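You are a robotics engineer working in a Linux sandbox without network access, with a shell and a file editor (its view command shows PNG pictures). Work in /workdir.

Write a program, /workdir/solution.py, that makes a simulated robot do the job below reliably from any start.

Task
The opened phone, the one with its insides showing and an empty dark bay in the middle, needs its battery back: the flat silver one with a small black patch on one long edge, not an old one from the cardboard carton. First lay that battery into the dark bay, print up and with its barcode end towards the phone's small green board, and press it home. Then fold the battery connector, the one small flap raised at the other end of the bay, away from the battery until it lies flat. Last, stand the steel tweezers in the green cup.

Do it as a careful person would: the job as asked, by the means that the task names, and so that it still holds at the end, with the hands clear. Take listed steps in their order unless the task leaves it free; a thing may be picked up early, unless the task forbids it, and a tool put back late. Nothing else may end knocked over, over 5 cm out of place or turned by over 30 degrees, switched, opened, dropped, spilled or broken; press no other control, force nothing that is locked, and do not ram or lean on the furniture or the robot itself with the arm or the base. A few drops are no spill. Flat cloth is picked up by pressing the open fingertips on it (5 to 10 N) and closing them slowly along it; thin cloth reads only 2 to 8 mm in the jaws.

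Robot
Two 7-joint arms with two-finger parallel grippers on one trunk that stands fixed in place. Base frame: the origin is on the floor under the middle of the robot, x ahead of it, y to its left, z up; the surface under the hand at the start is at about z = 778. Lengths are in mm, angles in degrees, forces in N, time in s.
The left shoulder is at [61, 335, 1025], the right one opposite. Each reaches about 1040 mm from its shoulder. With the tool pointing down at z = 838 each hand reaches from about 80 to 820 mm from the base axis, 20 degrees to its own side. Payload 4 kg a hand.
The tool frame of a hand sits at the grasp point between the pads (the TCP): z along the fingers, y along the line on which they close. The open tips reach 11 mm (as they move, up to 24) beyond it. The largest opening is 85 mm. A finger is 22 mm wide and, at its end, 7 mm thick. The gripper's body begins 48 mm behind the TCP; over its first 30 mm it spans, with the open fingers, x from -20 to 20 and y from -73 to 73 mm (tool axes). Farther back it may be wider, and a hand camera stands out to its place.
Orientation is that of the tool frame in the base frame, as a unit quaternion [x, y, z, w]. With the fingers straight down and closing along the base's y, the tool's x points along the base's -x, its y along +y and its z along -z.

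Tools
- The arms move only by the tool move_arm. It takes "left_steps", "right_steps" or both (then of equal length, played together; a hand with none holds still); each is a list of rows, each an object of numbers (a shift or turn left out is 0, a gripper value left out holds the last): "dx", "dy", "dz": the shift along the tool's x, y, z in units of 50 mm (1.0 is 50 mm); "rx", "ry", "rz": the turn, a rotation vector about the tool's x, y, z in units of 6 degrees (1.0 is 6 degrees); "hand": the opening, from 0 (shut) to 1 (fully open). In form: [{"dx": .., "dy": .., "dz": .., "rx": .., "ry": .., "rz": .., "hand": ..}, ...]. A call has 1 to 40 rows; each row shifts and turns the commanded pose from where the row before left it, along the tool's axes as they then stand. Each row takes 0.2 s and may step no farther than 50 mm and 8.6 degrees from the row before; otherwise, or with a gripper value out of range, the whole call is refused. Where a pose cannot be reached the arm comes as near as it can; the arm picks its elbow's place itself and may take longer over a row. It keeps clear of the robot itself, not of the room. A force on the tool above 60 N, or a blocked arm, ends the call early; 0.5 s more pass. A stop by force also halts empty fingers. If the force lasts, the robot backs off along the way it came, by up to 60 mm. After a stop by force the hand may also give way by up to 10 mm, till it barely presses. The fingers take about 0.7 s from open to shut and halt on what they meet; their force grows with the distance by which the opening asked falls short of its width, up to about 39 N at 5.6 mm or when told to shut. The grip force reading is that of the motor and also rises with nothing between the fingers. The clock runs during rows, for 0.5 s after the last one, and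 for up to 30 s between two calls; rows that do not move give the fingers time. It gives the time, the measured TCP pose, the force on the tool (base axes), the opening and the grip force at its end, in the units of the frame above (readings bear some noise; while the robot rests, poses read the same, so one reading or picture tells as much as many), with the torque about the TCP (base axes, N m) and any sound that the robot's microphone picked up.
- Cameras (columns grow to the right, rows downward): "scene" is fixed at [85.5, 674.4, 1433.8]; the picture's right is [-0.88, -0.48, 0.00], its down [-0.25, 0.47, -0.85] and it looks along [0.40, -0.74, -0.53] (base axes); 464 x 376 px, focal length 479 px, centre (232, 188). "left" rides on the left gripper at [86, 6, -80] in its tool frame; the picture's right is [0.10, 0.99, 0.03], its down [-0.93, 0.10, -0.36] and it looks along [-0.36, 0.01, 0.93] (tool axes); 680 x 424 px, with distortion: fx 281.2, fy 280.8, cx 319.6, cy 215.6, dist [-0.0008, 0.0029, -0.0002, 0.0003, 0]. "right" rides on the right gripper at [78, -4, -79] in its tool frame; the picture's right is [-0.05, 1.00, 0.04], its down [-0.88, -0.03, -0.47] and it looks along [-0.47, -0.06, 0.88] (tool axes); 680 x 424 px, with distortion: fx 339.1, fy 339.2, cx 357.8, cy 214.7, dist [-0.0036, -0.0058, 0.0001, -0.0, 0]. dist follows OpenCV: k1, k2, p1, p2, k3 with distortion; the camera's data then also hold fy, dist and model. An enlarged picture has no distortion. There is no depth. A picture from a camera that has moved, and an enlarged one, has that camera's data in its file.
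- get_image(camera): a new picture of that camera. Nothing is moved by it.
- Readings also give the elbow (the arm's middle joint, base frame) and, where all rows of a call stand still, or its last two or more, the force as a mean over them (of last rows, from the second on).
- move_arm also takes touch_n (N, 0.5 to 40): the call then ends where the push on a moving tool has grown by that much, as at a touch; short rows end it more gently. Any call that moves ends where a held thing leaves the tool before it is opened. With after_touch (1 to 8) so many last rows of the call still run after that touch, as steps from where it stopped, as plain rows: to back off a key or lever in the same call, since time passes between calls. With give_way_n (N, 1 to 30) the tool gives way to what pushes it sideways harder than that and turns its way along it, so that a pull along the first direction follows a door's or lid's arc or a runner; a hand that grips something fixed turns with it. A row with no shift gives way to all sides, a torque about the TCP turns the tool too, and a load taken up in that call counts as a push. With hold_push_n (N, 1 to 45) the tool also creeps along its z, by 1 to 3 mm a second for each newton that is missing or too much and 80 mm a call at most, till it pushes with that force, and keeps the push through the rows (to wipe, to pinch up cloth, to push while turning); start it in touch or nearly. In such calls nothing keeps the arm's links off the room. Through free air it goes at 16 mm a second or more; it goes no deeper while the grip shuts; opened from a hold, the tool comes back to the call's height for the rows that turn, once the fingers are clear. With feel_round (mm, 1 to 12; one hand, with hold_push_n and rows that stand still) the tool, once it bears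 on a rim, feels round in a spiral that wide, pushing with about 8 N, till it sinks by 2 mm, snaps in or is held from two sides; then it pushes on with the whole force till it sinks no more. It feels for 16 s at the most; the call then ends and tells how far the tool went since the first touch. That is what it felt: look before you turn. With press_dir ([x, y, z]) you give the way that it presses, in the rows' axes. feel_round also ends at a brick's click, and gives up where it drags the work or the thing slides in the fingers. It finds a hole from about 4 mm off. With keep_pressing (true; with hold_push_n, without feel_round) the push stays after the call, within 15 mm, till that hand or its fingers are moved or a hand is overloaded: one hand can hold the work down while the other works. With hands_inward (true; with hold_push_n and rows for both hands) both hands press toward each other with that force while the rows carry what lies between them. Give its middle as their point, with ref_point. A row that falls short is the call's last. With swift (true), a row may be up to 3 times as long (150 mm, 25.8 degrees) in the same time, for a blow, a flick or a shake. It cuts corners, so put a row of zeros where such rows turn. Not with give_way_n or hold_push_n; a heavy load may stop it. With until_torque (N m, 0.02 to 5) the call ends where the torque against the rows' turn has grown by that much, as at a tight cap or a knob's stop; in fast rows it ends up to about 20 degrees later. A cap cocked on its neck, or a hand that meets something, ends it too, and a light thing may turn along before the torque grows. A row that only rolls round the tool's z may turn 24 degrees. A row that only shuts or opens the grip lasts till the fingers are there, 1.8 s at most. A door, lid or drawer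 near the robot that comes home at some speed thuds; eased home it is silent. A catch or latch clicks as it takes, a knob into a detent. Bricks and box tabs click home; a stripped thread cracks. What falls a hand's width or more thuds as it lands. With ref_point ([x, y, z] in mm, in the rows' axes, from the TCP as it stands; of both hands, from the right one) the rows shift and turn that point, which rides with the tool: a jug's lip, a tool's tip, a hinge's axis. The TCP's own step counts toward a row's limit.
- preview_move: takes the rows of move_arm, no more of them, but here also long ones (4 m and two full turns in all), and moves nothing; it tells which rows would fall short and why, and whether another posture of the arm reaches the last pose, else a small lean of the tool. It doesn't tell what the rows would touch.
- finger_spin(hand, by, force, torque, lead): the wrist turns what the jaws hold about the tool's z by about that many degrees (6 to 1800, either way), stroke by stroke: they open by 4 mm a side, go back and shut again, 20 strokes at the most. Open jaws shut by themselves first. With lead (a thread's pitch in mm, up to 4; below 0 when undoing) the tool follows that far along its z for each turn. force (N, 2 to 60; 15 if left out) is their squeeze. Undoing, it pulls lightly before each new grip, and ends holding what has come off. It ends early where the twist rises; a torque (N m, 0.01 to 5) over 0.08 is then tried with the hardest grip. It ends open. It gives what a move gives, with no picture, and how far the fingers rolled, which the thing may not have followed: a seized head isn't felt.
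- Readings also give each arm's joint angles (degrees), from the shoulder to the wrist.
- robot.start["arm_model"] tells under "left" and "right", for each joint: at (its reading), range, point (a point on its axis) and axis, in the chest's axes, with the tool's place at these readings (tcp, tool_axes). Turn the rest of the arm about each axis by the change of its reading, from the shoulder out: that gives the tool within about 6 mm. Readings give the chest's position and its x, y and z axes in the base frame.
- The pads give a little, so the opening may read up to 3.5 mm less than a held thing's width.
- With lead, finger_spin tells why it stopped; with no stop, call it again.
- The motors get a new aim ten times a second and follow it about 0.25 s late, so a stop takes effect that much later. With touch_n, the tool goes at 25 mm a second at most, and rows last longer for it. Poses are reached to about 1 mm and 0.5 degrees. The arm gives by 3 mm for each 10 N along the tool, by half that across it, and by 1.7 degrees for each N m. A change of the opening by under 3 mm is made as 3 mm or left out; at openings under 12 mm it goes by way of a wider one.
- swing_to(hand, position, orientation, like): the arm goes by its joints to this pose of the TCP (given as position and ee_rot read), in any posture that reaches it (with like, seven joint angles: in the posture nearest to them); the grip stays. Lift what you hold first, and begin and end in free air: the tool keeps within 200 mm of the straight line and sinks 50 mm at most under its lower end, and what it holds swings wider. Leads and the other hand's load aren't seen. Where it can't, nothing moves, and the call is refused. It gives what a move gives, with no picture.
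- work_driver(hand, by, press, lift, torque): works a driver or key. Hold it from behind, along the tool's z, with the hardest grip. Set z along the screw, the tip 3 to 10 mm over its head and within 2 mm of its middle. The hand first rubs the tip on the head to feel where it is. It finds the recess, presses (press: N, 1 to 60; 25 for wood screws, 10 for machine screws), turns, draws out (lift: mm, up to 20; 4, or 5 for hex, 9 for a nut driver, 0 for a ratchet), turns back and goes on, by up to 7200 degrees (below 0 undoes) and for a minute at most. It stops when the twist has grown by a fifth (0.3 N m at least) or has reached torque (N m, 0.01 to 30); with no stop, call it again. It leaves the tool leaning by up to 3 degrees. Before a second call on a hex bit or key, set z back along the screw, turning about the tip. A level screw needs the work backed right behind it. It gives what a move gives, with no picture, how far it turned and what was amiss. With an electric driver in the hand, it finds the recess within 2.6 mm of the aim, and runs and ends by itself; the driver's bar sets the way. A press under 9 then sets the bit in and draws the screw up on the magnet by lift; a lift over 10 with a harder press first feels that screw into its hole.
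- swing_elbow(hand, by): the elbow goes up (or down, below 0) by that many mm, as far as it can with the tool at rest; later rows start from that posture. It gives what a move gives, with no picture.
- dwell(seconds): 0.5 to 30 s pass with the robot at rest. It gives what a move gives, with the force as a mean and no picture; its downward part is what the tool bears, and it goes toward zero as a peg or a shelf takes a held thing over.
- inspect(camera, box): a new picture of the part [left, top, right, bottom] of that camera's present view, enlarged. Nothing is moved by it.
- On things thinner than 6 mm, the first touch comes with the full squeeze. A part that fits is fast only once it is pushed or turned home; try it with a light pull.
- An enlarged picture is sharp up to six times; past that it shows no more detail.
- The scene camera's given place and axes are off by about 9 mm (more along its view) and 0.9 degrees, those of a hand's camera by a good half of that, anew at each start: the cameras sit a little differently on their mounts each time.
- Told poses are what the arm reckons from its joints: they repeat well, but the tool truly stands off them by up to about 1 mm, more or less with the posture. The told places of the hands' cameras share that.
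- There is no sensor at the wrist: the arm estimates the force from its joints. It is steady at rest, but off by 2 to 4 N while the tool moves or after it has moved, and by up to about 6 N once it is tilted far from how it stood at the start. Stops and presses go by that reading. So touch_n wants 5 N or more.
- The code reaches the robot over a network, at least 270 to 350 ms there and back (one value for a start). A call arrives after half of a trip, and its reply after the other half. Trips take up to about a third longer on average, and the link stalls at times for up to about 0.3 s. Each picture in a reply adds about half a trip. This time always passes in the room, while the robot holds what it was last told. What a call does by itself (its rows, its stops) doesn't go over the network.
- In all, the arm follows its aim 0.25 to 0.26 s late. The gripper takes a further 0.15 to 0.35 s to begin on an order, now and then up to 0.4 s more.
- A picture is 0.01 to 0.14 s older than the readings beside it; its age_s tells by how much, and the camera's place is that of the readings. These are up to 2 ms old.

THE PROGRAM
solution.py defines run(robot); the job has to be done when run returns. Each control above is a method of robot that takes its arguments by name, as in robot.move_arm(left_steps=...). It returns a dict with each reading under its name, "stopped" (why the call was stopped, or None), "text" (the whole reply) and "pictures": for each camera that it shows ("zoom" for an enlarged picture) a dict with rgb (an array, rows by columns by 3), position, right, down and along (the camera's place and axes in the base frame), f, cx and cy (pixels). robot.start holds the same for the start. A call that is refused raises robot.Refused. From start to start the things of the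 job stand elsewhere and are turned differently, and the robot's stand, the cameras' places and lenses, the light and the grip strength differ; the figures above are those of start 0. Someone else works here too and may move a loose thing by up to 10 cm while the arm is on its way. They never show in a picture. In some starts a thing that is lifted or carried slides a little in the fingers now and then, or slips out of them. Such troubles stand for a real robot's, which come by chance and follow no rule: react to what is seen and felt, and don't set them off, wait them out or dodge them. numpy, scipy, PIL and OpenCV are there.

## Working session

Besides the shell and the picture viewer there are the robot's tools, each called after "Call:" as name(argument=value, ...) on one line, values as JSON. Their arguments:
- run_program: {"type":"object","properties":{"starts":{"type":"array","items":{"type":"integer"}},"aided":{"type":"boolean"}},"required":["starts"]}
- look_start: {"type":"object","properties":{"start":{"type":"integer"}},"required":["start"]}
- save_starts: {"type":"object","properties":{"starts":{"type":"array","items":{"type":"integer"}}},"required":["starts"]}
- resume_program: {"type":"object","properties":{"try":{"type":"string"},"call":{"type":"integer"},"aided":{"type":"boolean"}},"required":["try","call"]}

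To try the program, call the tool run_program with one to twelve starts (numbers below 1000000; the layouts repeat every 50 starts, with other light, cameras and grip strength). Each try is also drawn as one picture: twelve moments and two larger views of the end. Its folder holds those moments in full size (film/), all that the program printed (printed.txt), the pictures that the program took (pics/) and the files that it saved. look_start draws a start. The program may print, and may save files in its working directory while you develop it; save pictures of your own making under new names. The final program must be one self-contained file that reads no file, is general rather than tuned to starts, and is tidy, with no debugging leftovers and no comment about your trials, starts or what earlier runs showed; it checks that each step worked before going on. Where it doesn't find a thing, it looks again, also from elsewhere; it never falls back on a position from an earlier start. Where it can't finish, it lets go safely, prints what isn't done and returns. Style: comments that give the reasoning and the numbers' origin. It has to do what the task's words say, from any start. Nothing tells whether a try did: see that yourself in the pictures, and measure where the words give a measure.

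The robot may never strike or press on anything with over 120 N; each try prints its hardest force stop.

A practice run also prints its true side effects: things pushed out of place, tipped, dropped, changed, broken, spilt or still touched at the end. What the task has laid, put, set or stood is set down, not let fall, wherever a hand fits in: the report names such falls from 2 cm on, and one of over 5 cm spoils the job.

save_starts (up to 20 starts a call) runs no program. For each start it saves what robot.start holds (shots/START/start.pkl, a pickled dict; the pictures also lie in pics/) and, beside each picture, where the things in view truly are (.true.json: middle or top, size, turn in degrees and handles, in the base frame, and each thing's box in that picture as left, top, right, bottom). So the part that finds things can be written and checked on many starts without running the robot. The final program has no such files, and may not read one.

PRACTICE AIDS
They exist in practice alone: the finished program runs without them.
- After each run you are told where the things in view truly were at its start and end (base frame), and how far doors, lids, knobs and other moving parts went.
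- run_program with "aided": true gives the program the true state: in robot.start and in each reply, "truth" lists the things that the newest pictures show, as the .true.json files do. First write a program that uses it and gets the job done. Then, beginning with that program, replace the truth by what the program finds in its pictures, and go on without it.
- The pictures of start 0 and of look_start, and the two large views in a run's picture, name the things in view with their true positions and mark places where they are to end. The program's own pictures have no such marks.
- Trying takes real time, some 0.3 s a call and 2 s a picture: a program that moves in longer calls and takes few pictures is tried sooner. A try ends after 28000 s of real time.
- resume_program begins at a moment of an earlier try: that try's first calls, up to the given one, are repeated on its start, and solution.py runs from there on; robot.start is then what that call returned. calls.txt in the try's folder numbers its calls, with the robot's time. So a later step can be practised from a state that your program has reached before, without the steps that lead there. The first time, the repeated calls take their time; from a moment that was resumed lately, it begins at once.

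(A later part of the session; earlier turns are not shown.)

View /workdir/v/final_retry.png

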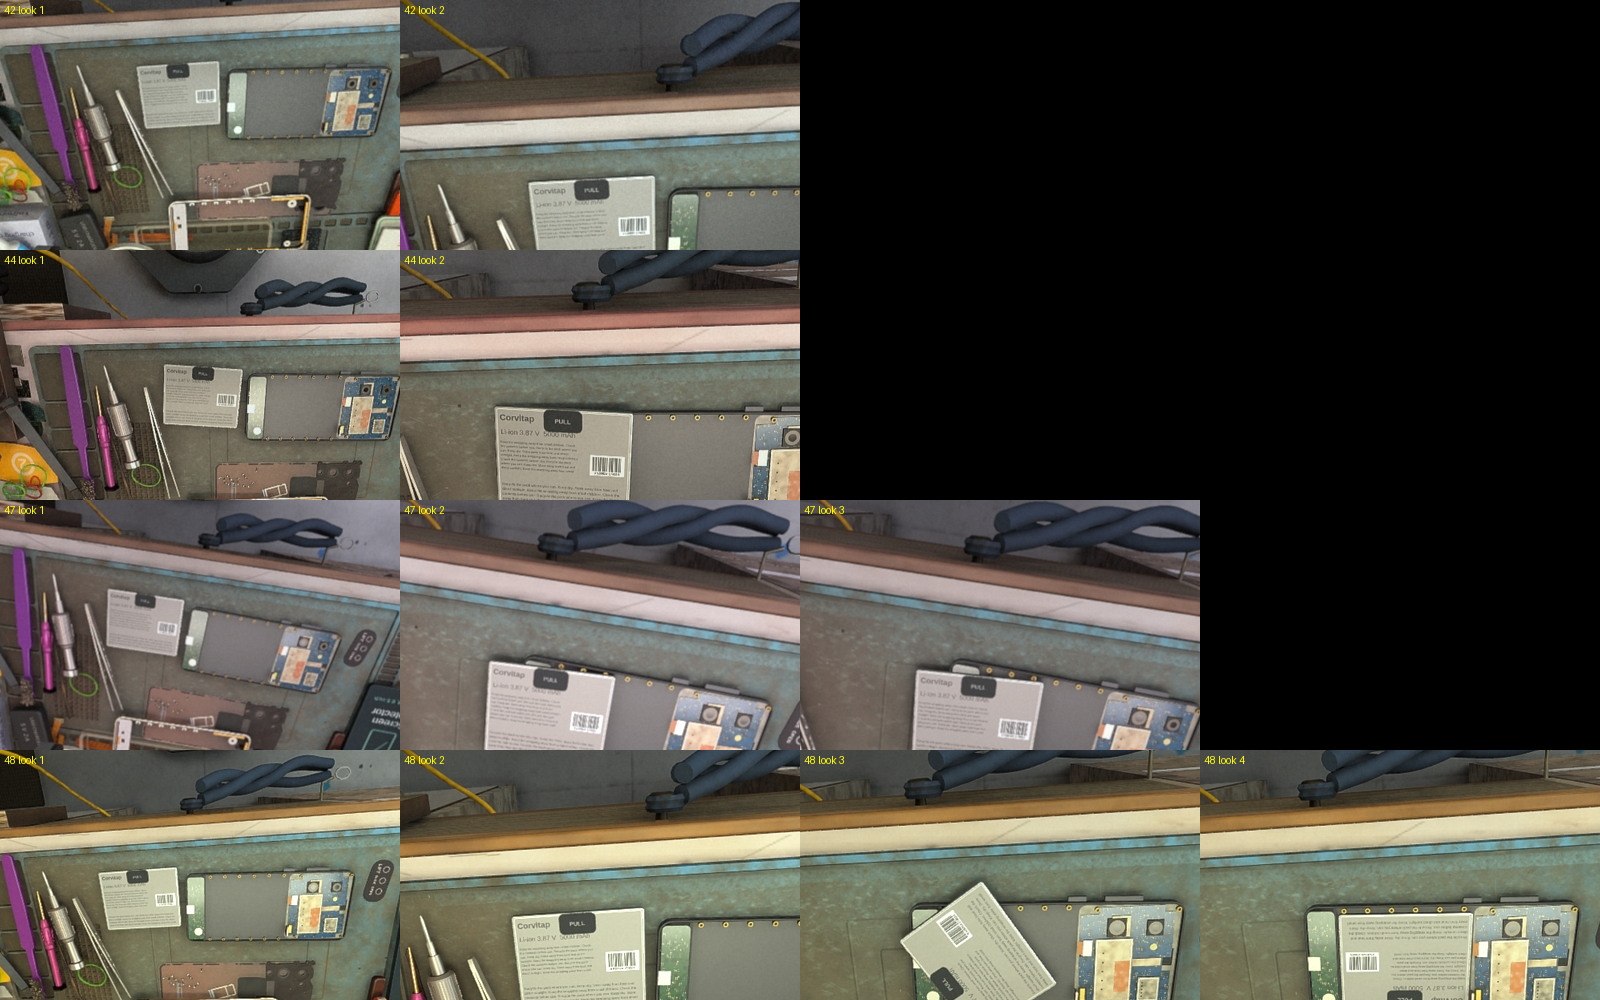

